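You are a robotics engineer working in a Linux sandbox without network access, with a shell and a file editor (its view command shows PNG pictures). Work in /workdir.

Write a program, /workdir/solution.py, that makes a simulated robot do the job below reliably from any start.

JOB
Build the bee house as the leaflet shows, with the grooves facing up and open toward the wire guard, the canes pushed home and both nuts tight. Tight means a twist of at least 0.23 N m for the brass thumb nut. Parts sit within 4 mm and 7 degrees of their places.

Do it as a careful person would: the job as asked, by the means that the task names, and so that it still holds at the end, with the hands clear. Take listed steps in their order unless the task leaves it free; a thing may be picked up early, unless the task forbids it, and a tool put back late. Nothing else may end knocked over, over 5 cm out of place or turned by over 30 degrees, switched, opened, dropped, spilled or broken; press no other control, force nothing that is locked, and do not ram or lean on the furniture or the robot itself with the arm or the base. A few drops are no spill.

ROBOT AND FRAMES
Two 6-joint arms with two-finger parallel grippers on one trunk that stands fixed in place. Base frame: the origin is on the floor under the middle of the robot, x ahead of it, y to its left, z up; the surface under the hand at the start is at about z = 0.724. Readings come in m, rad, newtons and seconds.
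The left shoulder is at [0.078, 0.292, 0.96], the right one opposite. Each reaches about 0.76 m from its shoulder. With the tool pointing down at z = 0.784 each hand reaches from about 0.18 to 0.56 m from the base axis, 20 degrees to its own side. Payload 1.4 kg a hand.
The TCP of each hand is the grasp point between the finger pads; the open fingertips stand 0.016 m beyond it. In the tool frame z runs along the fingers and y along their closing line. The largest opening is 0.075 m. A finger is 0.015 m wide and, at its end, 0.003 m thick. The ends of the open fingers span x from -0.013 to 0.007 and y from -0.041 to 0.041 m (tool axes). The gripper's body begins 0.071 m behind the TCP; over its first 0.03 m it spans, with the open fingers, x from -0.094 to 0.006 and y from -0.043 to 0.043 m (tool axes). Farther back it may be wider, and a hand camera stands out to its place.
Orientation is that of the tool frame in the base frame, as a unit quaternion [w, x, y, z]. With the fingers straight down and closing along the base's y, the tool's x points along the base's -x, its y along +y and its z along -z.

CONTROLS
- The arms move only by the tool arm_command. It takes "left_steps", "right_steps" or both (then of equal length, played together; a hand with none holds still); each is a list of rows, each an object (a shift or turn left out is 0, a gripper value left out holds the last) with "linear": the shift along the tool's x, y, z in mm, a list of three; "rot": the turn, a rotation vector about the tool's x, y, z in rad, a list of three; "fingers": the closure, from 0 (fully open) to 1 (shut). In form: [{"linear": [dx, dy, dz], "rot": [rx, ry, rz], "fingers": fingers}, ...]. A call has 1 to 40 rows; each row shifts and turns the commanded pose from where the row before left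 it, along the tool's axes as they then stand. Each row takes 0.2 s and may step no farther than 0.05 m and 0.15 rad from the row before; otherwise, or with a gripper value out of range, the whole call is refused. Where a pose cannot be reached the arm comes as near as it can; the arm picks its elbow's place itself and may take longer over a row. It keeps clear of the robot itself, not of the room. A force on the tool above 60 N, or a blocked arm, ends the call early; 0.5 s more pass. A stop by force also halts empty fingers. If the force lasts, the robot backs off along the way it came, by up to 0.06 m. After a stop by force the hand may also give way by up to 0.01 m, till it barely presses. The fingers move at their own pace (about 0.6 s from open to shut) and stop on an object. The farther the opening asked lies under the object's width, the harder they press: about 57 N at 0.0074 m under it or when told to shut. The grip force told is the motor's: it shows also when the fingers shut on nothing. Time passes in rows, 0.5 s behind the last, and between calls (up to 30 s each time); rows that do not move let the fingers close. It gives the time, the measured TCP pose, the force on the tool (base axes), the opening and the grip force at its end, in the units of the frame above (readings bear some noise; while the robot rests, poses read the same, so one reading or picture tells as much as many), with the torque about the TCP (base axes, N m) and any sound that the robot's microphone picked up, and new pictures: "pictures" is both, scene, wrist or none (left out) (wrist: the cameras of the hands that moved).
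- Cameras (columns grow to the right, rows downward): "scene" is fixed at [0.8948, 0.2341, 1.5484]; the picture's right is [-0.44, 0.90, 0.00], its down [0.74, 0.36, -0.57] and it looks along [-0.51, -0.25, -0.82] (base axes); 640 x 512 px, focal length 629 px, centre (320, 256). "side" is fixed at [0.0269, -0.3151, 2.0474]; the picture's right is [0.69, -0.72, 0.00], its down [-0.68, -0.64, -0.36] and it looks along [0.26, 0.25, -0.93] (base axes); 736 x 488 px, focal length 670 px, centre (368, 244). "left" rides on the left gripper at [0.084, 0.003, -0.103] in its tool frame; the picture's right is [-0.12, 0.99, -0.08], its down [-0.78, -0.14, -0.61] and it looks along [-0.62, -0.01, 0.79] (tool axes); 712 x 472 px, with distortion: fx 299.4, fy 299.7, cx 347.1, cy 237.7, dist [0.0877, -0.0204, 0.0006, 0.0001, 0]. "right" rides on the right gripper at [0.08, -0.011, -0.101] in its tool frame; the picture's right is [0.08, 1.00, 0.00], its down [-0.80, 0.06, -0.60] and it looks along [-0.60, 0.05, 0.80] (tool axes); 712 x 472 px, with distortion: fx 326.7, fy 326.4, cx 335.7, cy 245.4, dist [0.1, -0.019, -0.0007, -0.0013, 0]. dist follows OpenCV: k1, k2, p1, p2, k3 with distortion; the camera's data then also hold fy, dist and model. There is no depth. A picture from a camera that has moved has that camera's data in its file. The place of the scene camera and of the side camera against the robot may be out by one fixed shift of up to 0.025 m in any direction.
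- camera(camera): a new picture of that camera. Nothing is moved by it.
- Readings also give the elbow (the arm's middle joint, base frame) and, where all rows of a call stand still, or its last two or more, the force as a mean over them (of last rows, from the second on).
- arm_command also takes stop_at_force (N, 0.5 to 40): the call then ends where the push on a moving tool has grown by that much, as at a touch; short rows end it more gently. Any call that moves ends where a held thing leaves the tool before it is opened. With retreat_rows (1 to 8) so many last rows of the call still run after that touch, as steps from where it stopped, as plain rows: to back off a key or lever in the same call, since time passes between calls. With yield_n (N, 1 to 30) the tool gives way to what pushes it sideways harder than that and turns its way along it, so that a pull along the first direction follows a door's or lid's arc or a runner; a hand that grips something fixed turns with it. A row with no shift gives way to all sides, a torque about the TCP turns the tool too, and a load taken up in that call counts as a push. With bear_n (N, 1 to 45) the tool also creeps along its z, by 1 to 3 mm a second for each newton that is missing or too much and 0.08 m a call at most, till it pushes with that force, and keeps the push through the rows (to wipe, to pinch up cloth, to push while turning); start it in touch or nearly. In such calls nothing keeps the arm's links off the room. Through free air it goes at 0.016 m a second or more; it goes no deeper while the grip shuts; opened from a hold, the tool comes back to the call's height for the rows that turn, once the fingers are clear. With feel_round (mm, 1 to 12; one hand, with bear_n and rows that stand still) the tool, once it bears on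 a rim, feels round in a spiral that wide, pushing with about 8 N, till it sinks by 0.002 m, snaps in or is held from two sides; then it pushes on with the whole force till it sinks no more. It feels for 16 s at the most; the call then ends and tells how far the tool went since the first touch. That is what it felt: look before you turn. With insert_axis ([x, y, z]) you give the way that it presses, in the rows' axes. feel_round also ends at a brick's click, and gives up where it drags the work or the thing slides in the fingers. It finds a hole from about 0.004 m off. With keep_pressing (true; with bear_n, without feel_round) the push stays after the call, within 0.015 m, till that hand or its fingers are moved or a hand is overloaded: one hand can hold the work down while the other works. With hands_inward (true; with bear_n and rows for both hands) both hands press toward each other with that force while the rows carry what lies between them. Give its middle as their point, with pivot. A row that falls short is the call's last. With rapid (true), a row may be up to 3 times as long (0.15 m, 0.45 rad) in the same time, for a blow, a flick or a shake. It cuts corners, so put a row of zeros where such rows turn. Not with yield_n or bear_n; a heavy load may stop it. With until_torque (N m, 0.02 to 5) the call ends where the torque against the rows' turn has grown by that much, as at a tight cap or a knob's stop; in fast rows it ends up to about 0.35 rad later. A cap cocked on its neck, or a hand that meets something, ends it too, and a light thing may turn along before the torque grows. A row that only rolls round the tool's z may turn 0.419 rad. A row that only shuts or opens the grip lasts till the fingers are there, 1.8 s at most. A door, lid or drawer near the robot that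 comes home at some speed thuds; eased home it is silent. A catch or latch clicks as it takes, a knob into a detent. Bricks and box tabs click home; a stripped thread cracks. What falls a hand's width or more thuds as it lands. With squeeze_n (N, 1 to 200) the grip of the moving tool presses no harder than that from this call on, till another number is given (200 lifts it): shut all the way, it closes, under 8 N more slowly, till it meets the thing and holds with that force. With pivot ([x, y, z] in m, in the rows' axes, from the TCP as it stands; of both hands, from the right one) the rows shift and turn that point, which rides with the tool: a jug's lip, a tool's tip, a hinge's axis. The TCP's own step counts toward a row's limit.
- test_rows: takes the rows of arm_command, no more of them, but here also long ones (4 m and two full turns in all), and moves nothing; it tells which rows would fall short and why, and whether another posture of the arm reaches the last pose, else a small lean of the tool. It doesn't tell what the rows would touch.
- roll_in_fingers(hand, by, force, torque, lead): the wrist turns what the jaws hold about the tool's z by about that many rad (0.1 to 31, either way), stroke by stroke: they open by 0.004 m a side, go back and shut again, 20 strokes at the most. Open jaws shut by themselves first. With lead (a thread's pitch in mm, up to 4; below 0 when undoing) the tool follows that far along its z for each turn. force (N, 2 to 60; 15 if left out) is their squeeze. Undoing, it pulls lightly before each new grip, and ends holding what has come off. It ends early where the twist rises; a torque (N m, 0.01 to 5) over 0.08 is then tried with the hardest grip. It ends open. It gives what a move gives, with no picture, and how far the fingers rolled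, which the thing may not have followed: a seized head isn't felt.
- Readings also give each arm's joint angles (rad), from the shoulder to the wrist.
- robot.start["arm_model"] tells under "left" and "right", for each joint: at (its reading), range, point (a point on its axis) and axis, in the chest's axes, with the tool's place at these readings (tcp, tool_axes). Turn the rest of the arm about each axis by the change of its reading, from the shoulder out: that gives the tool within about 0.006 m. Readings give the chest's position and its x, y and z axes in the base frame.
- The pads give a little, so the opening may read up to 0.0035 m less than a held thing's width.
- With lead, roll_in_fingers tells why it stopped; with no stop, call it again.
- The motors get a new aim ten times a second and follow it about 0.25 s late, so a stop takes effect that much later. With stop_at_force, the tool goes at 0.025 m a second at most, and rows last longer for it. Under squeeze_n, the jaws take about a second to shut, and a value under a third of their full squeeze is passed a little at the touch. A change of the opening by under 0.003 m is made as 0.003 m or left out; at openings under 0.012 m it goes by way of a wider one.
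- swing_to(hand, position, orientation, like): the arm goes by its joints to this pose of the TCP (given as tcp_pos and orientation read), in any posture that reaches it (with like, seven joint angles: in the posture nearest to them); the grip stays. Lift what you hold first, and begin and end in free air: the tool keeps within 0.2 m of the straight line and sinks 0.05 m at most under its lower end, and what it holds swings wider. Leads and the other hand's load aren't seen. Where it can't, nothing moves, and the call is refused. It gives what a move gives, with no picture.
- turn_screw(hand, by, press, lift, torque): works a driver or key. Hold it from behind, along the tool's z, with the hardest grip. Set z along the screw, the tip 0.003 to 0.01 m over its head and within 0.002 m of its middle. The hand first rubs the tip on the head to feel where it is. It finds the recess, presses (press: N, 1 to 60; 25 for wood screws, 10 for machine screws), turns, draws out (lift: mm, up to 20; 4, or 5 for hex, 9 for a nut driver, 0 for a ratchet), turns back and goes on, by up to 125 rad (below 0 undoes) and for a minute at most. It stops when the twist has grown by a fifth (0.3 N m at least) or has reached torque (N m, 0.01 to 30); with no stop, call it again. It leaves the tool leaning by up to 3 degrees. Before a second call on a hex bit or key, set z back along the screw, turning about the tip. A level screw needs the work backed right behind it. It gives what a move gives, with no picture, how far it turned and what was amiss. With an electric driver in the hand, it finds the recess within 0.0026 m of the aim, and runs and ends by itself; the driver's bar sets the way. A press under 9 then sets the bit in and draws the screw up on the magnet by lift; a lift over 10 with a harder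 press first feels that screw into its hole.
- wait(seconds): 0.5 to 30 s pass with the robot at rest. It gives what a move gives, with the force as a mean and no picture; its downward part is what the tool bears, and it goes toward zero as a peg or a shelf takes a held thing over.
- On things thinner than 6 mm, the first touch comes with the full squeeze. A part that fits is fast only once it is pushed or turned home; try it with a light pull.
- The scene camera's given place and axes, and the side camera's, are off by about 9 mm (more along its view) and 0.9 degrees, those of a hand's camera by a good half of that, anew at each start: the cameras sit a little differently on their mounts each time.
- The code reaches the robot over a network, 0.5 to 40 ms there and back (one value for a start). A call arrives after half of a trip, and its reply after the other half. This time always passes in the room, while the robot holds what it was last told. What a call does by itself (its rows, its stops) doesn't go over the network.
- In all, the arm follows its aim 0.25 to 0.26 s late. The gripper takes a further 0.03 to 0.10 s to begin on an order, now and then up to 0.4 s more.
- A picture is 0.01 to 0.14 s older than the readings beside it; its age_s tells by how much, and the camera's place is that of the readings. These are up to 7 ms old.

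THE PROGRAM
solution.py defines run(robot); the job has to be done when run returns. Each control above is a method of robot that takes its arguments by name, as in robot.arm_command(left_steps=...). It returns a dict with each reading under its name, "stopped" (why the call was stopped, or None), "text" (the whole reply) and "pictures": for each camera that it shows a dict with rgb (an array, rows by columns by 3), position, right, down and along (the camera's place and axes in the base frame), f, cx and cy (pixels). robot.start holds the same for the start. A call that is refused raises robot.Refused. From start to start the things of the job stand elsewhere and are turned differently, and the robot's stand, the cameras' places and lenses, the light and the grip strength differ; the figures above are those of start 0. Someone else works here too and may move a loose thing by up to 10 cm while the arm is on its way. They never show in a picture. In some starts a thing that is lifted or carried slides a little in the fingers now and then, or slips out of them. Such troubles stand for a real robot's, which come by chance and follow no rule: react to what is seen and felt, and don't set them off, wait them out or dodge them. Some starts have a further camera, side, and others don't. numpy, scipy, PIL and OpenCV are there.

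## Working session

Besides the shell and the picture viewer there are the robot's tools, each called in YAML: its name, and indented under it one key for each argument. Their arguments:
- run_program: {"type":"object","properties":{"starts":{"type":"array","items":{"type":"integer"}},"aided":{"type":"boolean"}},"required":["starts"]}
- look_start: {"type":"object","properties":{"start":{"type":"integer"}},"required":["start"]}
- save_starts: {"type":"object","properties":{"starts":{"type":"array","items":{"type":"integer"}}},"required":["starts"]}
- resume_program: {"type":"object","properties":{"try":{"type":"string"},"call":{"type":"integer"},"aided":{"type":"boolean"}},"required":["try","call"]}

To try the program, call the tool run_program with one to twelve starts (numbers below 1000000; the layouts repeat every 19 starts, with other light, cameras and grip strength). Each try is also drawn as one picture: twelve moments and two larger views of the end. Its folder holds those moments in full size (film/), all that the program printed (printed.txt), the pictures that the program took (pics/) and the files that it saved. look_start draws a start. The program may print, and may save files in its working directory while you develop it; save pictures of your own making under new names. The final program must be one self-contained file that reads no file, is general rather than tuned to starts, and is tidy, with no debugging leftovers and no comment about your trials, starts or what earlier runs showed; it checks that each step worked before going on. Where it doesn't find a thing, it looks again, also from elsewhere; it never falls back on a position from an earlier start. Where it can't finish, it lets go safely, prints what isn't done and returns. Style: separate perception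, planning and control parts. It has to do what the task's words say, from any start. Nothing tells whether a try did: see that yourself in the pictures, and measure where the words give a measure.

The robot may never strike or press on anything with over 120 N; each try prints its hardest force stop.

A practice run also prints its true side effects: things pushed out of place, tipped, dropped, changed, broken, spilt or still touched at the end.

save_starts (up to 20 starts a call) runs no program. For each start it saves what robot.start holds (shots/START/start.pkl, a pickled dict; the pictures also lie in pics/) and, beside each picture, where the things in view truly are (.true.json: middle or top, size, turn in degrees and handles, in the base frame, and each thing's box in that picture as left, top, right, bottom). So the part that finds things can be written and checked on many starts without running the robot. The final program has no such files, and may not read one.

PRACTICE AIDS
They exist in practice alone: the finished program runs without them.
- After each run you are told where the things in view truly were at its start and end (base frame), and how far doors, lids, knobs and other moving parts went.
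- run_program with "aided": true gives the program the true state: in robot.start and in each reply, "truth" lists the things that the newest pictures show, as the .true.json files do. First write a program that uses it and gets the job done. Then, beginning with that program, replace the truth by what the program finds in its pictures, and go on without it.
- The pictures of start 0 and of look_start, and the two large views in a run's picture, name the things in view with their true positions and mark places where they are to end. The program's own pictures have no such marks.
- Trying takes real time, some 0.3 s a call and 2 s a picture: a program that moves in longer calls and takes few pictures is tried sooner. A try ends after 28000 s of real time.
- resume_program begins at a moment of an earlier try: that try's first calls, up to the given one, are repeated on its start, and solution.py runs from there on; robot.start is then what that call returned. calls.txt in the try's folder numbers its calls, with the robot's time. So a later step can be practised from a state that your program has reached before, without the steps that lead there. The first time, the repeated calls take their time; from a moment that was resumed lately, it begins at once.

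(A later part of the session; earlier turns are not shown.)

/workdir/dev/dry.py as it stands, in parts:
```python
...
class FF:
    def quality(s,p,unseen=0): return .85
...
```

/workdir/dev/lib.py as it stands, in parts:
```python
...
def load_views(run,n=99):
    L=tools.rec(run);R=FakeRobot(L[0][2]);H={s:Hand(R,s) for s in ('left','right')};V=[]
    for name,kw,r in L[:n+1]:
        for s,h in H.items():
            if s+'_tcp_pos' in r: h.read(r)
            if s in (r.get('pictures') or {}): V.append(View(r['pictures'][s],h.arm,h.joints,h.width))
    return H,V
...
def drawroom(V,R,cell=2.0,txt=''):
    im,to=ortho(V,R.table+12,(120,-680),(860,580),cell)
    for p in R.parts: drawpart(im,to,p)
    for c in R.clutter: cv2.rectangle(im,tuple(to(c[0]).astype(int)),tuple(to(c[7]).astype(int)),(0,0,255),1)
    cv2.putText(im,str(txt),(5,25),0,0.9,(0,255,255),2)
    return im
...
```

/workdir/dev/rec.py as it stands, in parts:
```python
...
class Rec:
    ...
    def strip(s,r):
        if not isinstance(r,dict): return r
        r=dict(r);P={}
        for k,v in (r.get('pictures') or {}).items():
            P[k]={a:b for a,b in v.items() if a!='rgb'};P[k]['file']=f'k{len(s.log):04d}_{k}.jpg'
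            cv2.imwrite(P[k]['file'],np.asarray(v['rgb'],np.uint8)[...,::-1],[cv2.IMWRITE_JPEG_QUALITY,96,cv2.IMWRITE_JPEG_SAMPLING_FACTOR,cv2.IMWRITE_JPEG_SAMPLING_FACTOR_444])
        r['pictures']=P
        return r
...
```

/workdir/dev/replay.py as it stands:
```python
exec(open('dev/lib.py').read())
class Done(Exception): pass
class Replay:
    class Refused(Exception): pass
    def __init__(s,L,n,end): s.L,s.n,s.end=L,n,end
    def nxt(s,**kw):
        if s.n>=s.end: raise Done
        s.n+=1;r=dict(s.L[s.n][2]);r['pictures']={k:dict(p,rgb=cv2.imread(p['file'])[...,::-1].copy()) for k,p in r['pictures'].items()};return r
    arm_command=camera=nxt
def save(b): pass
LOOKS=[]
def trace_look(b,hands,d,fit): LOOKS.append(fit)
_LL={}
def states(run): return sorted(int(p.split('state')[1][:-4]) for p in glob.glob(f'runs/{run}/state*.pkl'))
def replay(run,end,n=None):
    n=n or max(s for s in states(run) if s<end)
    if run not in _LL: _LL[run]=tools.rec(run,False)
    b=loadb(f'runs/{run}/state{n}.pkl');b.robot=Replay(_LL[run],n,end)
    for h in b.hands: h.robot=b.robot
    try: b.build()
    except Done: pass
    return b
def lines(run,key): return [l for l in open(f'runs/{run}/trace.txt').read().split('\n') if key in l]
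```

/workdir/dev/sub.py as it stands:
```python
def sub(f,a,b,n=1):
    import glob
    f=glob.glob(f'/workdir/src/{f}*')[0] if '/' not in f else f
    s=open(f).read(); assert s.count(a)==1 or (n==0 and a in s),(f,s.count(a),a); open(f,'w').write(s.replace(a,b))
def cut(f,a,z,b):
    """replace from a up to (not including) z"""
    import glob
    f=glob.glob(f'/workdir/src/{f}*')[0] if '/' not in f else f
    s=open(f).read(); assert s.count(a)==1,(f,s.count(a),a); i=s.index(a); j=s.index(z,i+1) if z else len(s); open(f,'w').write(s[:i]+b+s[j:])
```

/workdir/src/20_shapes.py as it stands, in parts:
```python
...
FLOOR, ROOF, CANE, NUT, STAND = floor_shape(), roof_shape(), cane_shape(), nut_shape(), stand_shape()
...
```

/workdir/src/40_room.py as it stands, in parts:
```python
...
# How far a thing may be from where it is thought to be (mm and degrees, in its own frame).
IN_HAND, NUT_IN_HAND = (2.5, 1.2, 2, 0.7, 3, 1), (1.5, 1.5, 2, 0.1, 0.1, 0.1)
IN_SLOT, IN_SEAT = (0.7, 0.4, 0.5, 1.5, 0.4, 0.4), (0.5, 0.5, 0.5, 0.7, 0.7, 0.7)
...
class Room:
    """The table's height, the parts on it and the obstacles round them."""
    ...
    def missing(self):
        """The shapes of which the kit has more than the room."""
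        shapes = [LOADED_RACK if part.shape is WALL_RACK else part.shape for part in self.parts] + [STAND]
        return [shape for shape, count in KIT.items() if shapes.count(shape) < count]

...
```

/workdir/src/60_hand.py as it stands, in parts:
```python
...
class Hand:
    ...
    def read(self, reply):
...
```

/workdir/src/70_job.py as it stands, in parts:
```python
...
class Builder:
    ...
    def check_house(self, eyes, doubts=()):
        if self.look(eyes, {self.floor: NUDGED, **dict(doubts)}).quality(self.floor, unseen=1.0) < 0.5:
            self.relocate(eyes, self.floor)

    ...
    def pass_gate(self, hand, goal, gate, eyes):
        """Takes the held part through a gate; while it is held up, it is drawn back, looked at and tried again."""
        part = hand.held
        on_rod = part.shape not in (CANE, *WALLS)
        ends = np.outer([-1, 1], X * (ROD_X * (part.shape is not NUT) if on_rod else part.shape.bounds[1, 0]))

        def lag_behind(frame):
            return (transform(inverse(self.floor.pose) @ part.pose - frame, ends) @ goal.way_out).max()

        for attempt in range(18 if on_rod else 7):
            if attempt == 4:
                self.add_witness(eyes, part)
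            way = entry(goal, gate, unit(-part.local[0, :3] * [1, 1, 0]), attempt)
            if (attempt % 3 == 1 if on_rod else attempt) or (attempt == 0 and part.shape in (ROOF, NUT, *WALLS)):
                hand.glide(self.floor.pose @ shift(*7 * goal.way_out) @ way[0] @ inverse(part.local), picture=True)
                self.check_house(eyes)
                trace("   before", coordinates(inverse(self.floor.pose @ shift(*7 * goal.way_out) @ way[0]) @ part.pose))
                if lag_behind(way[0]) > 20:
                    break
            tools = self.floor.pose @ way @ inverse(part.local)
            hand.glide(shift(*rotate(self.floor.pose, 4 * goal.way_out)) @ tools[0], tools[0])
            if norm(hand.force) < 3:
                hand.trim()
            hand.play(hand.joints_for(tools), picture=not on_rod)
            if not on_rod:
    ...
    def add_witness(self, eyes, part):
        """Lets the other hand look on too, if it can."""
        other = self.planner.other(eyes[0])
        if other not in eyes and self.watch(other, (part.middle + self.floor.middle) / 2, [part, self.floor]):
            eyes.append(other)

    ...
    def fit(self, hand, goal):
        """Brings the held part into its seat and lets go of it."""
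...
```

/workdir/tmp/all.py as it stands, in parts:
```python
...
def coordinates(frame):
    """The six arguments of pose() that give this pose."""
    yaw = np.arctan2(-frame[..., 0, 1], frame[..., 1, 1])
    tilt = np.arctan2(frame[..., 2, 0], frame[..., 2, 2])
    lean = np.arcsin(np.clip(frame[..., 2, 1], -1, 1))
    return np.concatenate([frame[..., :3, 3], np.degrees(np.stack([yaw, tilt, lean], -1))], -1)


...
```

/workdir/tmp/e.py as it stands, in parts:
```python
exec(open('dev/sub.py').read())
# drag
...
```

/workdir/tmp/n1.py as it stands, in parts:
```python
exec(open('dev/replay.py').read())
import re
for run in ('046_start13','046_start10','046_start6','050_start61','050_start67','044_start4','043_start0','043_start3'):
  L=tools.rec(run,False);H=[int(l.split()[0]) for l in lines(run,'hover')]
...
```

```bash
cd /workdir && cat > tmp/ed.py <<'E'
exec(open('dev/sub.py').read())
sub('70','''        for attempt in range(18 if on_rod else 7):
            if attempt == 4:
                self.add_witness(eyes, part)
''','''        for attempt in range(18 if on_rod else 7):
            if attempt == (1 if part.shape is CANE else 4):
                self.add_witness(eyes, part)
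            doubts = {part: SLID_IN_HAND} if attempt and len(eyes) > 1 and part.shape not in (NUT, ROOF) else {}
''')
sub('70','''                self.check_house(eyes)
                trace("   before"''','''                self.check_house(eyes, doubts)
                trace("   before"''')
sub('40','''IN_HAND, NUT_IN_HAND = (2.5, 1.2, 2, 0.7, 3, 1), (1.5, 1.5, 2, 0.1, 0.1, 0.1)''','''IN_HAND, NUT_IN_HAND, SLID_IN_HAND = (2.5, 1.2, 2, 0.7, 3, 1), (1.5, 1.5, 2, 0.1, 0.1, 0.1), (4, 1.2, 3, 0.7, 8, 1)''')
E
python3 tmp/ed.py; cat > tmp/r.py <<'E'
exec(open('dev/replay.py').read())
src=open('src/70_job.py').read().replace('(1 if part.shape is CANE else 4)','4');exec(src)
def trace(*a):
    if a[0].strip() in('before','fed'): print(*a)
def trace_look(b,h,d,fit): print(len(h),[ (p.shape.name,round(fit.quality(p),2)) for p in fit.parts[:2]], coordinates(h[0].held.pose) if h[0].held else '')
b=replay('050_start67',186,157)
E
./py tmp/r.py | tail -12; cat src/50*
```

```text
1 [('cane', np.float64(0.54)), ('floor', np.float64(0.86))] [311.42   8.48 804.91   0.69  -2.08   0.35]
   fed 2 12.264973836215749 [ 0.   -0.   -2.04] [-1.6  0.2  0.9]
1 [('cane', np.float64(0.53)), ('floor', np.float64(0.87))] [302.61  10.58 810.8    2.05   0.86   0.05]
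   before [3.31 1.38 0.25 0.51 0.91 0.12]
1 [('cane', np.float64(0.54)), ('floor', np.float64(0.87))] [311.84   9.75 805.15   0.58  -2.12   0.21]
   fed 3 11.812861018049496 [ 0.    0.96 -1.91] [-2.1  0.7 -0.8]
2 [('cane', np.float64(0.4)), ('floor', np.float64(0.91))] [303.68   6.45 803.9    0.55  -5.07  -0.01]
   before [ 4.02 -0.03 -5.45 -1.05 -4.97  0.04]
2 [('cane', np.float64(0.79)), ('floor', np.float64(0.91))] [312.19   4.6  795.4   -1.37 -11.82  -0.21]
   fed 4 12.850121941341204 [  0.    -3.56 -11.72] [-2.   0.6 -0.2]
2 [('cane', np.float64(0.8)), ('floor', np.float64(0.91))] [302.41   9.31 801.28   0.21  -7.91  -0.25]
   before [ 2.76  0.12 -7.5  -1.44 -7.75 -0.25]


# =============================================================================
# Planning: the leaflet's steps, grasps and free paths
# =============================================================================

OPEN = 75.0
# Where the house should stand (x, y, yaw) so that the hands reach it from the step with this part on.
WORK_PLACES = {CANE: (418.0, -25.0, 0.0), SHORT_WALL: (378.0, -10.0, 0.0)}
WORK_SPREAD = np.array([[10.0, 0, 0], [0, 60, 6], [0, 0, 7]])


class Setback(Exception):
    """A step did not work out; it may be tried again."""


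@dataclass(eq=False)
class Goal:
    """A part's seat in the floor's frame and the way out of it.

    Along that way lie the gates, where the part has to find a hole or a rod, the distance from
    which it is clear of the house, and the slack within which it may be let go. Far out, the way
    may bow to the front or back.
    """

    shape: Shape
    seat: np.ndarray
    way_out: np.ndarray
    gates: tuple
    clear: float
    slack: float
    bow: float = 0.0
    part: Part = None

    def at(self, distance):
        return shift(self.bow * (distance / self.clear) ** 3) @ shift(*np.multiply.outer(self.way_out, distance)) @ self.seat

    @property
    def gap(self):
        """How far the worse end of the part is out of its seat."""
        return (transform(self.part.local - self.seat, self.shape.bounds * X) @ self.way_out).max()


def leaflet_steps():
    """The steps of the leaflet; the goals within one step may be reached in any order."""
    def layer(shape, y, level):
        height = DECK + 16 * level
        return Goal(shape, pose(0, y, height), Z, (ROD_TOP - height, DOWEL_TOP - height), ROD_TOP - height + 16, 18)

    def cane(y):
        return Goal(CANE, pose(BORE_DEPTH - 100, y, STACK_TOP - BORE_Z), -X, (BORE_DEPTH,), BORE_DEPTH + 16, 62)

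    def wall(shape, x, y, yaw):
        return Goal(shape, pose(x, y, DECK - SLOT_DEPTH, yaw), Z, (SLOT_DEPTH,), 104, 7, 9 * np.sign(x))

    def on_rods(shape, x, y, height, slack):
        return Goal(shape, pose(x, y, height), Z, (ROD_TOP - height,), ROD_TOP - height + 16, slack)

    return [*([layer(PALE_TRAY, ROD_Y, level), layer(DARK_TRAY, -ROD_Y, level)] for level in range(3)),
            [layer(BLOCK, y, 3) for y in (ROD_Y, -ROD_Y)],
            [cane(y + offset) for y in (-ROD_Y, ROD_Y) for offset in (-BORE_Y, BORE_Y)],
            [wall(SHORT_WALL, 0, y, 0) for y in (0, SIDE_SLOT, -SIDE_SLOT)],
            [wall(LONG_WALL, BACK_SLOT, 0, 90), wall(GUARD, FRONT_SLOT, 0, 90)],
            [on_rods(ROOF, 0, 0, WALL_TOP, 4)],
            [on_rods(NUT, ROD_X, y, THREAD_TOP, 0) for y in (ROD_Y, -ROD_Y)]]


def entry(goal, gate, forward, attempt):
    """Poses, one for each row, that take a part through a gate; `forward` points from the wrist to the part.

    The part sways from side to side, and it starts short of its place, because it slides away from
    the wrist when it is held up. A wall goes corner first, slides to the slot's end and is levelled.
    """
    search = 0.8 * max(attempt - 1, 0) ** 0.6 * np.array([np.cos(2.4 * attempt), np.sin(2.4 * attempt)])
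    count = np.arange(39 if goal.shape in (CANE, *WALLS) else 14 if attempt else 5)
    sway = np.sin(count * np.pi / 2)

    def phases(*values):
        return np.interp(count / count[-1], (0, 0.53, 0.68, 0.92, 1), values)

    if goal.shape is CANE:
        return (shift(0, phases(1, 1, 0.7, 0.2, 0) * (search[0] + 2.5 * sway), phases(1, 0.7, 0.2, 0, 0) * (search[1] + 2.5))
                @ goal.at(gate - phases(-3, 6, 9, 13, 14)))
    if goal.shape in WALLS:
        end = np.sign(forward[0]) * goal.shape.bounds[1, 0]
        corner = pose(end + np.sign(end) * phases(-12, -12, 7, 5, 0), phases(1, 1, 0.3, 0.5, 0) * (search[0] + 5 * sway),
                      tilt=phases(1, 1, 1, 0, 0) * -380 / end)
        return goal.at(gate - phases(-3, 8, 7, 7, 7)) @ corner @ shift(-end)
    aside = 0.6 * np.r_[search, 0] + np.outer(min(attempt, 1) * phases(1, 1, 1, 0.3, 0) * sway, np.cross(2.5 * Z, forward))
    return goal.at(gate - phases(-2, 2, 3.5, 6, 7)) @ pose(*(aside - 0.4 * forward).T)


class Grasps:
    """Tool poses in a part's frame, each with a cost; the part's width there, and how wide to open for it."""

    def __init__(self, width, opening, places, yaws=(0, 180), tilts=(-30, -15, 0, 10, 20, 30, 40, 50)):
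        self.width, self.opening = width, opening
        rows = [(*place, yaw, tilt) for place in places for yaw in yaws for tilt in tilts]
        x, y, lowest, cost, yaw, self.tilts = np.array(rows, float).T
        turn = pose(yaw=yaw, tilt=self.tilts) @ DOWN
        pad = rotate(turn, [0, 0, 9])
        tip = rotate(turn, [[-8, 0, 16], [5.5, 0, 16]])[..., 2].min(-1)
        self.tools = shift(x - pad[:, 0], y - pad[:, 1], lowest - tip) @ turn
        self.costs = cost + (np.abs(self.tilts - 10) / 35) ** 3

    def holds(self, width):
        return -4.5 < width - self.width < 2.5


def places_along(xs, lowest, unbalance):
    return [(x, 0, lowest, (x / unbalance) ** 2) for x in sorted({side * x for x in xs for side in (-1, 1)})]


GRASPS = {
    PALE_TRAY: Grasps(45, 58, places_along((0, 18, 36), 3.5, 25)),
    DARK_TRAY: Grasps(45, 58, places_along((0, 18, 36), 3.5, 25)),
    BLOCK: Grasps(45, 58, places_along((0, 18, 36), 6, 25)),
    CANE: Grasps(12, 26, [(x, 0, -5.5, 3 * (abs(x) < 20)) for x in (-42, -10, 10, 42)]),
    SHORT_WALL: Grasps(8, 22, places_along((0, 18, 36), 78, 22)),
    LONG_WALL: Grasps(8, 22, places_along((0, 20, 40), 81, 22)),
    GUARD: Grasps(8, 22, places_along((0, 20, 40), 78, 22)),
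    ROOF: Grasps(17.2, 36, [(x - 5, 0, 14.5, (x / 18) ** 2) for x in (-30, -15, 0, 15, 30)]),
    NUT: Grasps(23.6, 40, [(0, 0, 13.5, 0)], range(0, 360, 10), (-42, -35, -25, -12, 0, 20, 40, 50, 56)),
    FLOOR: Grasps(45, 53, [(x, y, z, z / 12 - 5) for x in (-36, 36) for y in (-ROD_Y, ROD_Y) for z in (60, 76)]),
}


def grasps_on(shape, face):
    """The grasps of a shape that rests so; those of a fallen one slant enough for a quarter turn."""
    if not face:
        return GRASPS[shape]
    rest = shape.rests[0 if face in ENDS else face]
    low, high = max(np.sort(transform(rest, shape.boxes), 1), key=lambda box: box[1, 2])
    places = places_along([max(high[0] - 14, 0)], high[2] - 12.5, 99)
    grasps = Grasps(high[1] - low[1], GRASPS[shape].opening, places, tilts=(-55, -50, -45, -30, -15, 0, 20, 35, 40, 45))
    grasps.tools = inverse(rest) @ grasps.tools
    return grasps


def alike_turns(shape):
    """The turns about its z that leave a shape as it was."""
    return pose(yaw=np.arange(0, 360, 360 / shape.symmetry if shape.symmetry else 30))


def placed(frames, solids):
    return transform(frames, solids.reshape(-1, 3)).reshape(frames.shape[:-2] + solids.shape)


def gaps(moving, fixed, most=16.0):
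    """For each set of moving solids its least distance from the fixed ones, by separating axes."""
    result = np.full(len(moving), most)
    fixed_low, fixed_high = fixed.min(1) - most, fixed.max(1) + most
    normals, sides = face_planes(fixed)[..., :3], fixed[:, [1, 2, 4]] - fixed[:, :1]
    for start in range(0, len(moving), 300):
        some = moving[start:start + 300]
        near = ((some.min(2)[:, :, None] < fixed_high) & (some.max(2)[:, :, None] > fixed_low)).all(-1)
        number, solid, other = np.nonzero(near)
        own = some[number, solid]
        ridges = own[:, [1, 3, 5, 7, 2, 4]] - own[:, [0, 2, 4, 6, 0, 0]]
        crossed = np.cross(ridges[:, :, None], sides[other, None]).reshape(-1, 18, 3)
        axes = np.concatenate([face_planes(own)[..., :3], normals[other], unit(crossed + 1e-4 * Z)], 1)
        mine, theirs = own @ axes.mT, fixed[other] @ axes.mT
        apart = np.maximum(mine.min(1) - theirs.max(1), theirs.min(1) - mine.max(1)).max(1)
        np.minimum.at(result, start + number, apart)
    return result


def arm_solids(arm, joints, tools, width, load=NO_SOLIDS):
    """The solids of an arm from its elbow on, with a load that is given in the tool frame."""
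    links, camera = arm.links(joints), transform(arm.mount(), CAMERA_SOLID)
    return np.concatenate([placed(tools, np.concatenate([gripper_solids(width), WRIST_SOLIDS, [camera], load]))]
                          + [placed(links[link], solids) for link, solids in LINK_SOLIDS.items()], -3)


def blindness(arm, tools):
    """For each tool pose a cost that rises as the chest hides the fingers' surroundings from the camera."""
    eye, spot = (transform(tools, point) - CHEST_SOLID[7] for point in (arm.mount()[:3, 3], 20 * X + 16 * Z))
    above = (eye[..., 0] < 0) & (np.abs(eye[..., 1] + CHEST_SOLID[7, 1]) < CHEST_SOLID[7, 1])
    return above * np.maximum(np.cross(unit(spot - eye), unit(eye * [1, 0, 1]))[..., 1], 0) * 40


def risks(arm, tools, width, obstacles, load=NO_SOLIDS):
    """For each tool pose a cost that rises near joint limits and obstacles, and is infinite beyond them."""
    flat = tools.reshape(-1, 4, 4)
    result = np.full(len(flat), np.inf)
    near = np.flatnonzero(arm.margin(arm.nominal_joints(flat)) > -0.08)
    joints = arm.joints(flat[near])
    margin = arm.margin(joints)
    near, joints, margin = near[margin > 0], joints[margin > 0], margin[margin > 0]
    gap = gaps(arm_solids(arm, joints, flat[near], width, load), obstacles)
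    result[near] = np.where(gap > -1.5, 6 * np.exp(-margin / 0.1) + 12 * np.exp(-gap.clip(-2) / 2.2), np.inf)
    return result.reshape(tools.shape[:-2]) + blindness(arm, tools)


class Planner:
    """Chooses hands, grasps, resting places, viewpoints and paths from what is known of the room."""

    REGRASP, ARM_BERTH = 7.0, 28.0

    def __init__(self, room, hands):
        self.room, self.hands = room, hands
        self.chance, self.setbacks = np.random.default_rng(0), 0
        self.ground = ConvexHull(np.concatenate([part.edges["point"][:, :2] for part in room.parts])).equations
        self.homes = {hand: self.home(hand) for hand in hands}

    def home(self, hand):
        """A pose at which a hand is clear of the room and out of the other hand's way."""
        x, y, z, tilt = np.array(list(itertools.product((170, 230, 290), (200, 270, 340), (990, 1060), (-30, -15, 0)))).T
        tools = pose(x, -hand.arm.sign * y, z, tilt=tilt) @ DOWN
        gap = gaps(arm_solids(hand.arm, hand.arm.joints(tools), tools, OPEN), self.obstacles(), 40.0)
        return tools[np.argmin(risks(hand.arm, tools, OPEN, self.obstacles()) + (x - y) / 60 - gap / 5)]

    def obstacles(self, *left_out):
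        table = corners((100, -900, 600), (1200, 900, self.room.table - 5))
        return np.concatenate([solids_of(self.room.parts, *left_out), self.room.clutter, SHOULDER_SOLIDS, [CHEST_SOLID, table]])

    def inland(self, points):
        """How far points lie within the ground on which the parts were found, which is surely table."""
        return -(points[..., :2] @ self.ground[:, :2].T + self.ground[:, 2]).max(-1)

    def taking(self, hand, part, frames, tools):
        """The risk of each grasp for the part lying at each of these poses."""
        grips = frames[..., None, :, :] @ tools
        opening, obstacles = GRASPS[part.shape].opening, self.obstacles(part)
        result = risks(hand.arm, grips, opening, obstacles)
        free = np.isfinite(result)
        result[free] = np.maximum(result[free], risks(hand.arm, shift(z=40) @ grips[free], opening, obstacles))
        return result + 5 * sum(norm(transform(tools - failed, (-20, 0, -30))) < 15 for failed in part.failed_grasps)

    def takings(self, part, frames, tools):
        return np.array([self.taking(hand, part, frames, tools) for hand in self.hands])

    def fitting(self, hand, part, goal, tools):
        """The risk of each grasp for fitting the part, for each of its alike turns."""
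        floor, = self.room.all(FLOOR)
        distances = np.array([goal.clear, (goal.clear + goal.slack) / 2, goal.slack, goal.slack / 2, 0])
        frames = floor.pose @ goal.at(distances)[:, None] @ alike_turns(goal.shape)
        width = GRASPS[goal.shape].width + (0 if goal.shape in WALLS else 7)
        risk = risks(hand.arm, frames[:, :, None] @ tools, width, self.obstacles(part))
        result = np.maximum(risk[:2].max(0), (risk[0] + risk[2]) * 0.7) + np.minimum(risk[3:], 3).mean(0) * 0.4
        return np.where((goal.shape is NUT) & (tools[:, 2, 2] > -0.992), np.inf, result)

    def free_spots(self, part, faces=(0,), count=90):
        """Some poses at which a part can rest on the table, well apart from the others."""
        x, y, yaw = self.chance.uniform((200, -420, 0), (560, 420, 360), (4000, 3)).T
        rests = np.array(part.shape.rests)[np.resize(faces, len(x))]
        frames = pose(x, y, self.room.table - part.shape.bounds[0, 2], yaw) @ rests
        solids = placed(frames, part.shape.solids[:1])
        free = (self.inland(solids).min((1, 2)) > -12) & (self.inland(frames[:, :3, 3]) > 20) & (part.shape not in WALLS)
        free[free] = gaps(solids[free], self.obstacles(part)[:-1]) > 11
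        order = np.argsort(np.abs(y[free]) * self.chance.random(free.sum()) ** 2)
        return frames[free][order[:count]]

    def free_slots(self):
        rack, = self.room.all(WALL_RACK)
        taken = np.array([wall.local[1, 3] for wall in self.room.parts if wall.parent is rack])
        return np.array([rack.pose @ pose(0, y, RACK_BOTTOM, yaw) for y in RACK_SLOTS for yaw in (0, 180)
                         if (np.abs(taken - y) > 10).all()])

    def stopovers(self, part, goal):
        """Resting places for a change of grasp, the cost of each grasp there, and the cost from there to the goal."""
        grasps, spots = GRASPS[part.shape], self.free_spots(part)
        there = self.takings(part, spots, grasps.tools).swapaxes(0, 1)
        final = np.array([self.fitting(hand, part, goal, grasps.tools).min(0) for hand in self.hands])
        onward = (there + final + grasps.costs).min((1, 2)) + self.REGRASP
        by_another = (there + onward[:, None, None]).min(0, initial=np.inf)
        return spots, there, np.minimum(onward, (there + by_another + grasps.costs).min((1, 2)) + self.REGRASP)
< truncated lines 280-282 >
... """The next move of a fallen part on its way onto an end and from there upright: (hand, grasp, spot)."""
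        spots, onward = self.free_spots(part), np.zeros(1)
        for faces in [ENDS] + [[part.face]] * (part.face not in ENDS):
            tools, targets, spots = grasps_on(part.shape, faces[0]).tools, spots, self.free_spots(part, faces)
            turned, moved = self.takings(part, targets, tools) + onward[:, None], self.takings(part, spots, tools)
            onward = (moved + turned.min(1, keepdims=True, initial=np.inf)).min((0, 2)) + self.REGRASP
        frames, there = part.pose @ alike_turns(part.shape), np.concatenate([turned, moved + onward[:, None]], 1)
        costs = self.takings(part, frames, tools)[:, :, None] + there[:, None]
        if costs.min(initial=np.inf) == np.inf:
            raise Setback(f"the {part.shape.name} cannot be set upright")
        side, turn, spot, number = np.unravel_index(costs.argmin(), costs.shape)
        trace("righting", part.shape.name, part.face, costs.min(), spot < len(targets))
        part.pose = frames[turn]
        return self.hands[side], tools[number], np.concatenate([targets, spots])[spot]

    def choose(self, goals):
        """The cheapest next move toward one of the goals: (cost, goal, part, hand, grasp); setbacks vary the choice."""
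        options = []
        for goal in goals:
            grasps = GRASPS[goal.shape]
            for part in self.room.loose(goal.shape):
                first = self.takings(part, part.pose, grasps.tools)
                first += self.setbacks * self.chance.random(first.shape)
                final = np.array([self.fitting(hand, part, goal, grasps.tools).min(0) for hand in self.hands])
                options.append([first + grasps.costs + final, first + grasps.costs, goal, part])
        if not options:
            raise Setback(f"a {goals[0].shape.name} is missing")
        for option in sorted(options, key=lambda option: option[1].min()):
            direct, first, goal, part = option
            if min(other[0].min() for other in options) > first.min() + self.REGRASP + 3:
                _, there, onward = self.stopovers(part, goal)
                option[0] = np.minimum(direct, first + (there + onward[:, None, None]).min(0, initial=np.inf))
        costs, _, goal, part = min(options, key=lambda option: option[0].min())
        side, number = np.unravel_index(costs.argmin(), costs.shape)
        return costs.min(), goal, part, self.hands[side], GRASPS[part.shape].tools[number]

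    def destination(self, hand, goals):
        """The goal that suits the part in a hand best, and where to put it down first if it needs a new grasp."""
        part, grasp = hand.held, inverse(hand.held.local)[None]
        options = [(self.fitting(hand, part, goal, grasp).min() + 4 * self.setbacks * self.chance.random(), goal, None)
                   for goal in goals if goal.shape is part.shape]
        for _, goal, _ in list(options):
            if min(option[0] for option in options) > self.REGRASP:
                spots, _, onward = self.stopovers(part, goal)
                costs = self.taking(hand, part, spots, grasp)[:, 0] + np.minimum(onward, 100)
                options += [(cost, goal, spot) for cost, spot in zip(costs, spots)]
        cost, goal, spot = min(options, key=lambda option: option[0])
        if cost == np.inf:
            raise Setback(f"the {part.shape.name} can neither be fitted nor put down")
        return goal, spot

    def resting_place(self, hand):
        spots = self.free_slots() if hand.held.shape in WALLS else self.free_spots(hand.held)
        costs = self.taking(hand, hand.held, spots, inverse(hand.held.local)[None])
        if costs.min(initial=np.inf) == np.inf:
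            raise Setback(f"there is no room to put the {hand.held.shape.name} down")
        return spots[costs.argmin()]

    def release_distance(self, hand, goal):
        """How near to its seat a hand can bring its part and still open."""
        floor, = self.room.all(FLOOR)
        distances = np.arange(goal.slack + 1.0)
        tools = floor.pose @ goal.at(distances) @ inverse(hand.held.local)
        solids = arm_solids(hand.arm, hand.arm.joints(tools), tools, GRASPS[goal.shape].width + 7)
        return distances[gaps(solids, self.obstacles(hand.held)) > 2].min(initial=goal.slack)

    def slide(self, part):
        """How to slide a flat part to where it is easier to take: (cost, hand, pose of the shut fingers, shift)."""
        grasps, obstacles = GRASPS[part.shape], self.obstacles(part)
        moves = self.chance.uniform((-220, -180), (100, 180), (1200, 2))
        ways = shift(*np.linspace(0, moves, 8).T) @ part.pose
        gap = gaps(placed(ways.reshape(-1, 4, 4), part.shape.solids), obstacles[:-1]).reshape(ways.shape[:2])
        free = (gap.min(1) > min(gap[0, 0] - 1, 6)) & (self.inland(ways[:, -1, :3, 3]) > 35)
        moves, ends = shift(*moves[free][:70].T), ways[free][:70, -1]
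        there = (self.takings(part, ends, grasps.tools) + grasps.costs).min((0, 2))
        yaw, tilt = np.array(list(itertools.product(range(-150, 151, 15), (-15, 0, 15, 30, 45)))).T
        tools = pose(*part.middle[:2], part.solids[..., 2].max() + np.abs(tilt) / 15, yaw, tilt) @ DOWN @ shift(z=-16)
        along = np.linspace(moves, np.eye(4), 3, endpoint=False)[:, :, None] @ tools
        costs = np.array([risks(hand.arm, shift(z=np.array([[0], [30]])) @ tools, 0, obstacles).max(0) + np.abs(tilt) / 30
                          + risks(hand.arm, along, 0, obstacles).max(0) for hand in self.hands])
        costs += (there + norm(moves[:, :3, 3]) / 60)[:, None]
        if costs.min(initial=np.inf) == np.inf:
            return np.inf, None, None, None
        side, move, number = np.unravel_index(costs.argmin(), costs.shape)
        return costs.min(), self.hands[side], inverse(part.pose) @ tools[number], moves[move]

    def push(self, part, goal):
        """A hand that can push a part home, and the pose of its shut fingers in the part's frame."""
        low, high = part.shape.bounds
        if part.shape is CANE:
            lean, yaw, tilt = np.array(list(itertools.product((15, 25), (-90, 90), (0, 20, 40)))).T
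            tools, costs = pose(low[0] - 1, 0, -4, tilt=lean) @ pose(yaw=yaw, tilt=tilt), lean / 10
        else:
            x, yaw, tilt = np.array(list(itertools.product((0, -38, 38), range(0, 360, 30), (0, 15, 30)))).T
            tools, costs = pose(x, 0, high[2] + tilt / 15, yaw, tilt), np.abs(x) / 15 + tilt / 20
        tools = tools @ DOWN @ shift(z=-16)
        frames = self.room.all(FLOOR)[0].pose @ goal.at(np.array([0, goal.slack + 10]))[:, None]
        risk = np.array([risks(hand.arm, frames @ tools, 0, self.obstacles(part)).max(0) for hand in self.hands])
        side, number = np.unravel_index((risk + costs).argmin(), risk.shape)
        if risk[side, number] == np.inf:
            raise Setback(f"the {part.shape.name} cannot be pushed home")
        return self.hands[side], tools[number]

    def floor_path(self, place):
        """Poses along which the floor can slide past the other things to near a work place, and where they end."""
        floor, = self.room.all(FLOOR)
        start = coordinates(floor.pose)[[0, 1, 3]]
        misses = self.chance.normal(size=(500, 3)) * self.chance.random((500, 1)) * 1.5
        ends = place + misses @ WORK_SPREAD
        vias = start + self.chance.uniform((-220, -70, -25), (0, 70, 25), (500, 3)) * self.chance.random((500, 1)) ** 0.3
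        vias[:100] = start
        turned = np.where(self.chance.random((500, 1)) < 0.5, vias, np.c_[vias[:, :2], ends[:, 2]])
        legs = [np.linspace(a, b, 12, axis=1) for a, b in itertools.pairwise([start + 0 * vias, vias, turned, ends])]
        ways = np.concatenate(legs, 1)
        frames = pose(ways[..., 0], ways[..., 1], floor.pose[2, 3], ways[..., 2])
        others = self.obstacles(*self.room.family(floor))[:-1]
        outline = corners(FLOOR.bounds[0], (*FLOOR.bounds[1, :2], DECK))[None]
        gap = gaps(placed(frames.reshape(-1, 4, 4), outline), others).reshape(ways.shape[:2])
        costs = (np.exp(-gap / 4).mean(1) * 10 + np.exp(-gap.min(1) / 3) * 3 + np.maximum(55 - self.inland(ways).min(1), 0) / 3
                 + norm(misses) ** 2 + norm(np.diff(ways, axis=1)).sum(1) / 80)
        trace("floor path", costs.min(), ways[costs.argmin(), [0, 11, 23, 35]], gap[costs.argmin()].min())
        return frames[costs.argmin()], ends[costs.argmin()]

    def clearing(self, part):
        """A move (hand, grasp, spot) for a part that the house would hem in at its work place; None if none helps."""
        grasps, clutter = GRASPS[part.shape], self.room.clutter
        now = self.takings(part, part.pose, grasps.tools)
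        house = transform(shift(*WORK_PLACES[SHORT_WALL][:2], self.room.table), corners((-95, -125, 0), (125, 125, 140)))
        self.room.clutter = np.concatenate([clutter, [house]])
        spots = np.r_[[part.pose], self.free_spots(part)]
        costs = now[:, None] + self.takings(part, spots, grasps.tools) + self.REGRASP * (np.arange(len(spots)) > 0)[:, None]
        self.room.clutter = clutter
        side, spot, number = np.unravel_index(costs.argmin(), costs.shape)
        trace("clearing", spot, costs.min())
        return (self.hands[side], grasps.tools[number], spots[spot]) if spot else None

    def stroke(self, frames):
        """The hand and the grasp that can take the floor farthest along some poses, and how many of them."""
        floor, = self.room.all(FLOOR)
        grasps = GRASPS[FLOOR]
        risk = np.array([risks(hand.arm, floor.pose @ grasps.tools, grasps.opening, self.obstacles())
                         for hand in self.hands])
        others = self.obstacles(*self.room.family(floor))
        along = np.array([risks(hand.arm, frames[:, None] @ grasps.tools, grasps.opening, others) for hand in self.hands])
        costs = np.maximum.accumulate(along, 1) + (risk + grasps.costs)[:, None] - 0.6 * np.arange(len(frames))[:, None]
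        side, last, number = np.unravel_index(costs.argmin(), costs.shape)
        if not np.isfinite(costs.min()):
            raise Setback("the house is out of reach")
        return self.hands[side], grasps.tools[number], last + 1

    def sweep(self, nut):
        """The hand that can turn a nut farthest in one stroke, and its poses relative to the nut's foot."""
        tools = pose(yaw=np.arange(192, -193, -8)) @ shift(z=28) @ DOWN
        strokes = []
        for hand in self.hands:
            risk = risks(hand.arm, shift(*nut.pose[:3, 3]) @ tools, GRASPS[NUT].opening,
                         self.obstacles(*self.room.family(nut.parent)))
            strokes += [(hand, tools[run]) for run in ndimage.find_objects(ndimage.label(risk < 4.5)[0])]
        hand, tools = max(strokes, key=lambda stroke: len(stroke[1]), default=(None, []))
        if len(tools) < 4:
            raise Setback("no hand has room to turn the nut")
        return hand, tools

    def route(self, hand, tool, width):
        """Joint angles along a free way to a tool pose: up, across and down; None if there is none."""
        arm, obstacles = hand.arm, self.obstacles(hand.held)
        width, load = max(width, hand.width), hand.load

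        def room_along(joints):
            if arm.margin(joints).min() < min(arm.margin(joints[0]), 0) - 0.06:
                return np.array([-np.inf])
            solids = arm_solids(arm, joints, arm.tool(joints), width, load)
            return np.minimum(gaps(solids, obstacles), self.berth(hand, solids))

        def exits(end, wanted, scatter):
            inward = unit((arm.base + (240, 60 * arm.sign, 0) - end[:3, 3]) * [1, 1, 0])
            for rise, back in itertools.product((0, 35, 70, 115, 170), (0, 50, 120)):
                for corner in (min(rise, 35) * Z, min(back, 50) * inward, rise * Z + min(back, 20) * inward):
                    offsets = [corner, back * inward + rise * Z] + self.chance.normal(0, scatter, (2, 3))
                    middle, last = shift(*offsets.T) @ end
                    joints = arm.joints(np.concatenate([straight(end, middle), straight(middle, last, 20)]))
                    gap = room_along(joints)
                    if gap[-1] > wanted + 2 and gap.min() >= min(gap[0] - 1.5, wanted):
                        yield joints
                        break

        def length(joints):
            return np.abs(np.diff(joints, axis=0) * [2, 2, 2, 1, 1, 0.7]).max(1).sum()

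        for wanted, scatter in ((8, 0), (4, 0), (3, 15), (2, 30)):
            ways = []
            for first, last in itertools.product(*(exits(end, wanted, scatter) for end in (arm.tool(hand.joints), tool))):
                between = np.linspace(first[-1], last[-1], int(length(np.array([first[-1], last[-1]])) / 0.07) + 2)
                ways.append((between, np.concatenate([first, between, last[::-1]])))
            for between, way in sorted(ways, key=lambda pair: length(pair[1])):
                gap = room_along(between)
                if gap.min() >= min(2 * wanted - 1, gap[0] - 0.5, gap[-1] - 0.5) > 0:
                    return way
        return None

    def other(self, hand):
        return self.hands[1 - self.hands.index(hand)]

    def berth(self, hand, solids):
        """How much farther than the robot demands some solids of a hand are from the other arm."""
        return gaps(solids, self.other(hand).solids, self.ARM_BERTH + 45) - self.ARM_BERTH

    def viewpoints(self, hand, point, parts, height):
        """Tool poses above some height from which a hand's camera sees these parts round a point, the best first."""
        other, camera = self.other(hand), hand.arm.mount()
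        yaw, tilt, reach = np.array(list(itertools.product(range(-140, 141, 20), (-30, -15, 0, 15, 30, 45),
                                                           (170, 230, 300, 400))), float).T
        turn = pose(yaw=yaw, tilt=tilt) @ DOWN
        tools = shift(*point) @ turn @ shift(*-transform(camera, np.outer(reach, unit(Z - 0.3 * Y))).T)
        joints = hand.arm.joints(tools)
        free = (hand.arm.margin(joints) > 0.12) & (tools[:, 2, 3] > self.room.table + height)
        free &= self.inland(tools[:, :3, 3]) > -70
        solids = arm_solids(hand.arm, joints[free], tools[free], OPEN, hand.load)
        free[free] = ((np.minimum(gaps(solids, self.obstacles(hand.held), 30.0), self.berth(hand, solids)) >= 30)
                      & (self.berth(hand, solids + 70 * Z) > 5))
        view = copy.copy(hand.view)
        view.other_arm = face_planes(other.solids)
        hiders = [face_planes(solids_of(self.room.parts, part)) for part in parts]

        def worth(tool):
            view.pose = tool @ camera
            return np.prod([view_worth(part, view, planes) + 1 for part, planes in zip(parts, hiders)])

        return sorted(tools[free], key=worth, reverse=True)
```

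```bash
cd /workdir && sed -i 's/(4, 1.2, 3, 0.7, 8, 1)/(3, 1.2, 6, 0.7, 8, 1)/' src/40_room.py && (./py tmp/r.py | tail -6) & cd /workdir; cat > tmp/s65.py <<'E'
exec(open('dev/lib.py').read())
VERBOSE=True
H,V=load_views('050_start65',8);R=Room(V);print(R.missing(),len(R.clutter));cv2.imwrite('tmp/a.png',drawroom(V,R,1.5))
E
./py tmp/s65.py; wait
```

```text
2 [('cane', np.float64(0.54)), ('floor', np.float64(0.91))] [303.56   5.87 800.94  -0.27  -8.82  -0.11]
   before [ 3.89 -0.61 -8.41 -1.87 -8.72 -0.07]
2 [('cane', np.float64(0.79)), ('floor', np.float64(0.91))] [311.88   4.58 795.34  -1.46 -12.2   -0.23]
   fed 4 13.25608361833656 [  0.    -3.55 -11.77] [-2.   0.6 -0.2]
2 [('cane', np.float64(0.8)), ('floor', np.float64(0.91))] [302.42   9.31 801.27   0.21  -7.92  -0.25]
   before [ 2.76  0.12 -7.51 -1.45 -7.76 -0.25]
detect floor 1 [0.88]
detect loaded wall rack 1 [0.79]
detect leaflet stand 1 [0.94]
detect roof 1 [0.86]
detect pale tray 3 [0.92 0.91 0.85]
detect cane block 2 [0.89 0.88]
detect dark tray 3 [0.94 0.93 0.92]
detect cane 4 [0.82 0.82 0.81 0.79]
detect nut 2 [0.82 0.79]
mesh [0.46 0.65]
[] 8
```

View /workdir/tmp/a.png

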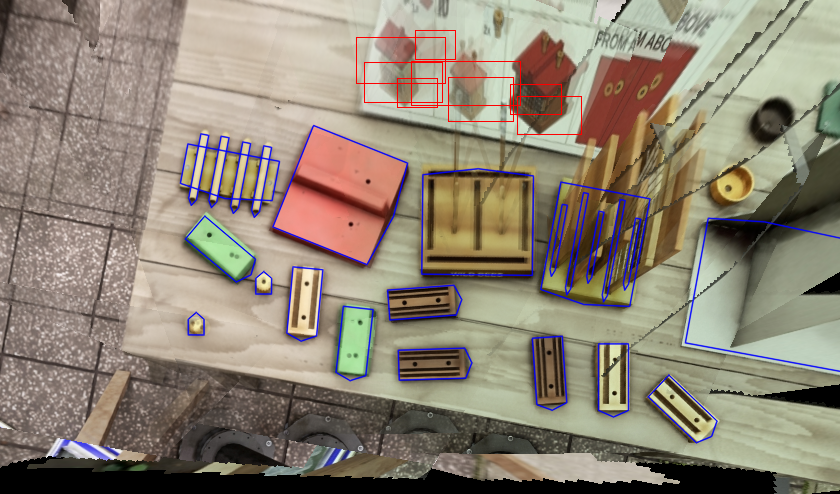

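```bash
cd /workdir && ./dry 5 7 8 9 15 0 1 2 3 4 6 10 11 12 13 14 16 17 18
```

```text
Still running in the background as job /tmp/bash_jobs.1000/9426c5c59f3e (pid 9299).
```

```bash
cat /tmp/bash_jobs.1000/9426c5c59f3e/stdout; cd /workdir; grep -n -A32 '^CHEST_SOLID\|^SHOULDER' src/20* | head -70
```

```text
0 OK 334 80s DTr PTr PTr(7) DTl(8) DTr PTr(10) PTr DTl(inf) slide DTr CBr CBr(8) CBr stroke @432,-30,1 Clx4 stroke @381,-36,-4 SWrx3 WGr LWr Rl(7) Rl Nlx2 nr31 nr30 nr31
1 OK 350 92s PTl DTr(9) DTr DTl(9) DTr PTr(9) PTl PTl(9) PTl DTr(9) DTr CBr CBr(8) CBl stroke @421,-27,3 Clx4 stroke @377,-18,-1 SWrx3 WGr LWr Rr Nlx2 nl30 nr30 nl30
2 OK 338 78s PTl DTl PTr(9) PTl DTr(9) DTr PTr(9) PTl DTl(9) DTr CBr CBl(8) CBl stroke @426,-11,3 Clx4 stroke @372,-9,3 SWrx3 WGr LWr Rl Nlx2 nr30 nl30 nr30
3 OK 361 95s DTl(9) DTr PTr(9) PTl PTl(9) PTl DTr(9) DTr DTr(12) DTr PTl(inf) slide PTr(9) PTl CBr CBl(8) CBl stroke @416,-27,-1 Clx4 stroke @382,-19,1 SWrx3 WGr LWr Rl Nl Nl(9) nl30 nr30 nl30
4 OK 334 104s PTr DTr PTr DTr PTr DTr(9) DTr CBr CBl(8) CBr strokex2 @419,-102,-11 Clx4 stroke @381,-45,-4 SWrx3 WGr LWr Rr Nl Nl(14) Nr nr31
5 OK 340 75s PTr DTr PTr DTr DTl(10) DTl PTl(9) PTl CBr CBl(9) CBl clear8 gap-1 stroke @397,-15,0 Clx4 gap-1 stroke @385,-11,-3 SWrx3 WGr LWr Rl(7) Rl Nlx2 nl30 nr31 nl30
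6 OK 319 67s PTl DTr PTl DTr DTl(7) PTr(9) PTl CBl(7) CBl(inf) slide CBl(10) slide CBl stroke @413,10,9 Clx4 stroke @381,2,2 SWrx3 WGr LWr Rl Nlx2 nr31 nl31 nr31
7 OK 347 99s DTr PTl DTr PTl(9) PTl DTl(9) DTr PTl(9) PTl CBr CBr(8) CBl stroke @406,13,4 Clx4 stroke @391,10,3 SWrx3 WGr LWr(6) Rl(7) Rl Nl Nl(10) Nl nl31 nr30 nl31
8 OK 359 99s PTr DTl(9) DTr DTl(8) DTr PTl(9) PTr DTr(9) DTr PTr(9) PTr CBr CBl(8) CBr stroke @417,-65,-3 Clx4 stroke @368,-41,-5 SWrx3 WGr LWr Rr(10) Rr Nl Nl(7) nr31
9 OK 346 144s DTr PTr DTr PTr(9) PTr DTr(15) DTr PTl(inf) slide PTr(9) PTr CBr CBl(8) CBr @426,-123,-7 Clx4 stroke @374,-139,-11 SWrx3 WGr LWr Rr Nl(7) Nr Nl(8) Nr nr30
10 OK 352 116s DTr PTr DTl(10) DTr PTr(13) PTr DTl(9) DTr PTl(15) PTr CBr CBl(8) CBr stroke @416,-34,-3 Clx4 stroke @393,-29,-1 SWrx3 WGr LWr Rl(7) Nl Nl(14) Nr nl30 nr31 nl30
11 FAIL 100 48s DTr PTl(9) PTr DTr PTr(9) PTr PTr(24) slide PTr(9) PTr DTl(inf) slide DTr(14) !!no free way for the right handx8
12 OK 320 71s DTr PTr DTr PTl DTr PTr CBl(8) CBr CBl(8) CBr stroke @425,-27,0 Clx4 stroke @387,-8,-1 SWrx3 WGr LWr Rl Nlx2 nl31 nr30 nl31
13 OK 308 69s PTr DTl PTl DTl PTr DTr(6) CBl CBr(8) CBr stroke @420,-26,0 Clx4 stroke @362,-19,0 SWrx3 WGr LWr Rl Nlx2 nl31 nr30 nl31
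14 OK 334 76s PTl DTr PTl(7) DTl(9) DTr PTl(9) PTl DTr(11) DTr CBl CBl(9) CBr stroke @418,-22,0 Clx4 stroke @384,-5,0 SWrx3 WGr LWr Rl Nlx2 nr30 nl30 nr30
15 OK 370 170s DTr PTl PTr DTl(9) DTr PTr(20) slide PTr(9) PTr DTl(inf) slide !!no free way for the right hand DTl(inf) slide DTr(18) slide DTr(9) DTr CBl CBl(8) CBr stroke @401,-104,-4 Clx4 gap-1 stroke @398,-99,-5 SWrx3 WGr LWr Rr Nl(7) Nr Nl(7) Nr nr31 nr30
16 OK 352 133s PTl DTl(10) DTr PTl DTl(11) PTr(10) slide PTr !!no free way for the right hand PTr DTl(inf) slide DTr CBl(9) CBl CBl(9) CBr stroke @404,-73,-6 Clx4 stroke @372,-69,-7 SWrx3 WGr LWr Rr(9) slide Rl(10) Nl Nl(7) Nr nr30
17 OK 336 77s DTr PTl(9) PTr DTr PTl(9) PTr PTr(10) PTr DTr(10) DTr CBr CBr(15) CBr stroke @420,-26,-2 Clx4 stroke @387,-23,0 SWrx3 WGr LWr Rl Nlx2 nr30 nl31 nr30
18 OK 307 69s PTr DTr PTl DTr(7) PTr DTl(9) DTr CBrx2 stroke @427,-26,-1 Clx4 stroke @373,-16,-3 SWrx3 WGr LWr Rl Nlx2 nr31 nl31 nr31
258:CHEST_SOLID = corners((-100, -430, 792), (166, 430, 864))
259:SHOULDER_SOLIDS = np.array([corners((5, y - 55, 864), (120, y + 55, 1000)) for y in (300, -300)])
260-
261-
262-class Part(Placed):
263-    """A thing in the room, with its pose as last seen."""
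264-
265-    def __init__(self, shape, frame):
266-        super().__init__(frame)
267-        self.shape = shape
268-        self.direction_proof, self.failed_grasps = 0.0, []
269-
270-    @property
271-    def solids(self):
272-        return transform(self.pose, self.shape.solids)
273-
274-    @property
275-    def edges(self):
276-        edges = self.shape.edges.copy()
277-        edges["point"] = transform(self.pose, edges["point"])
278-        for name in ("tangent", "face", "other", "dark"):
279-            edges[name] = rotate(self.pose, edges[name])
280-        return edges
281-
282-    @property
283-    def planes(self):
284-        return self.shape.planes @ inverse(self.pose)
285-
286-    @property
287-    def middle(self):
288-        return transform(self.pose, self.shape.bounds.mean(0))
289-
290-    @property
291-    def face(self):
```

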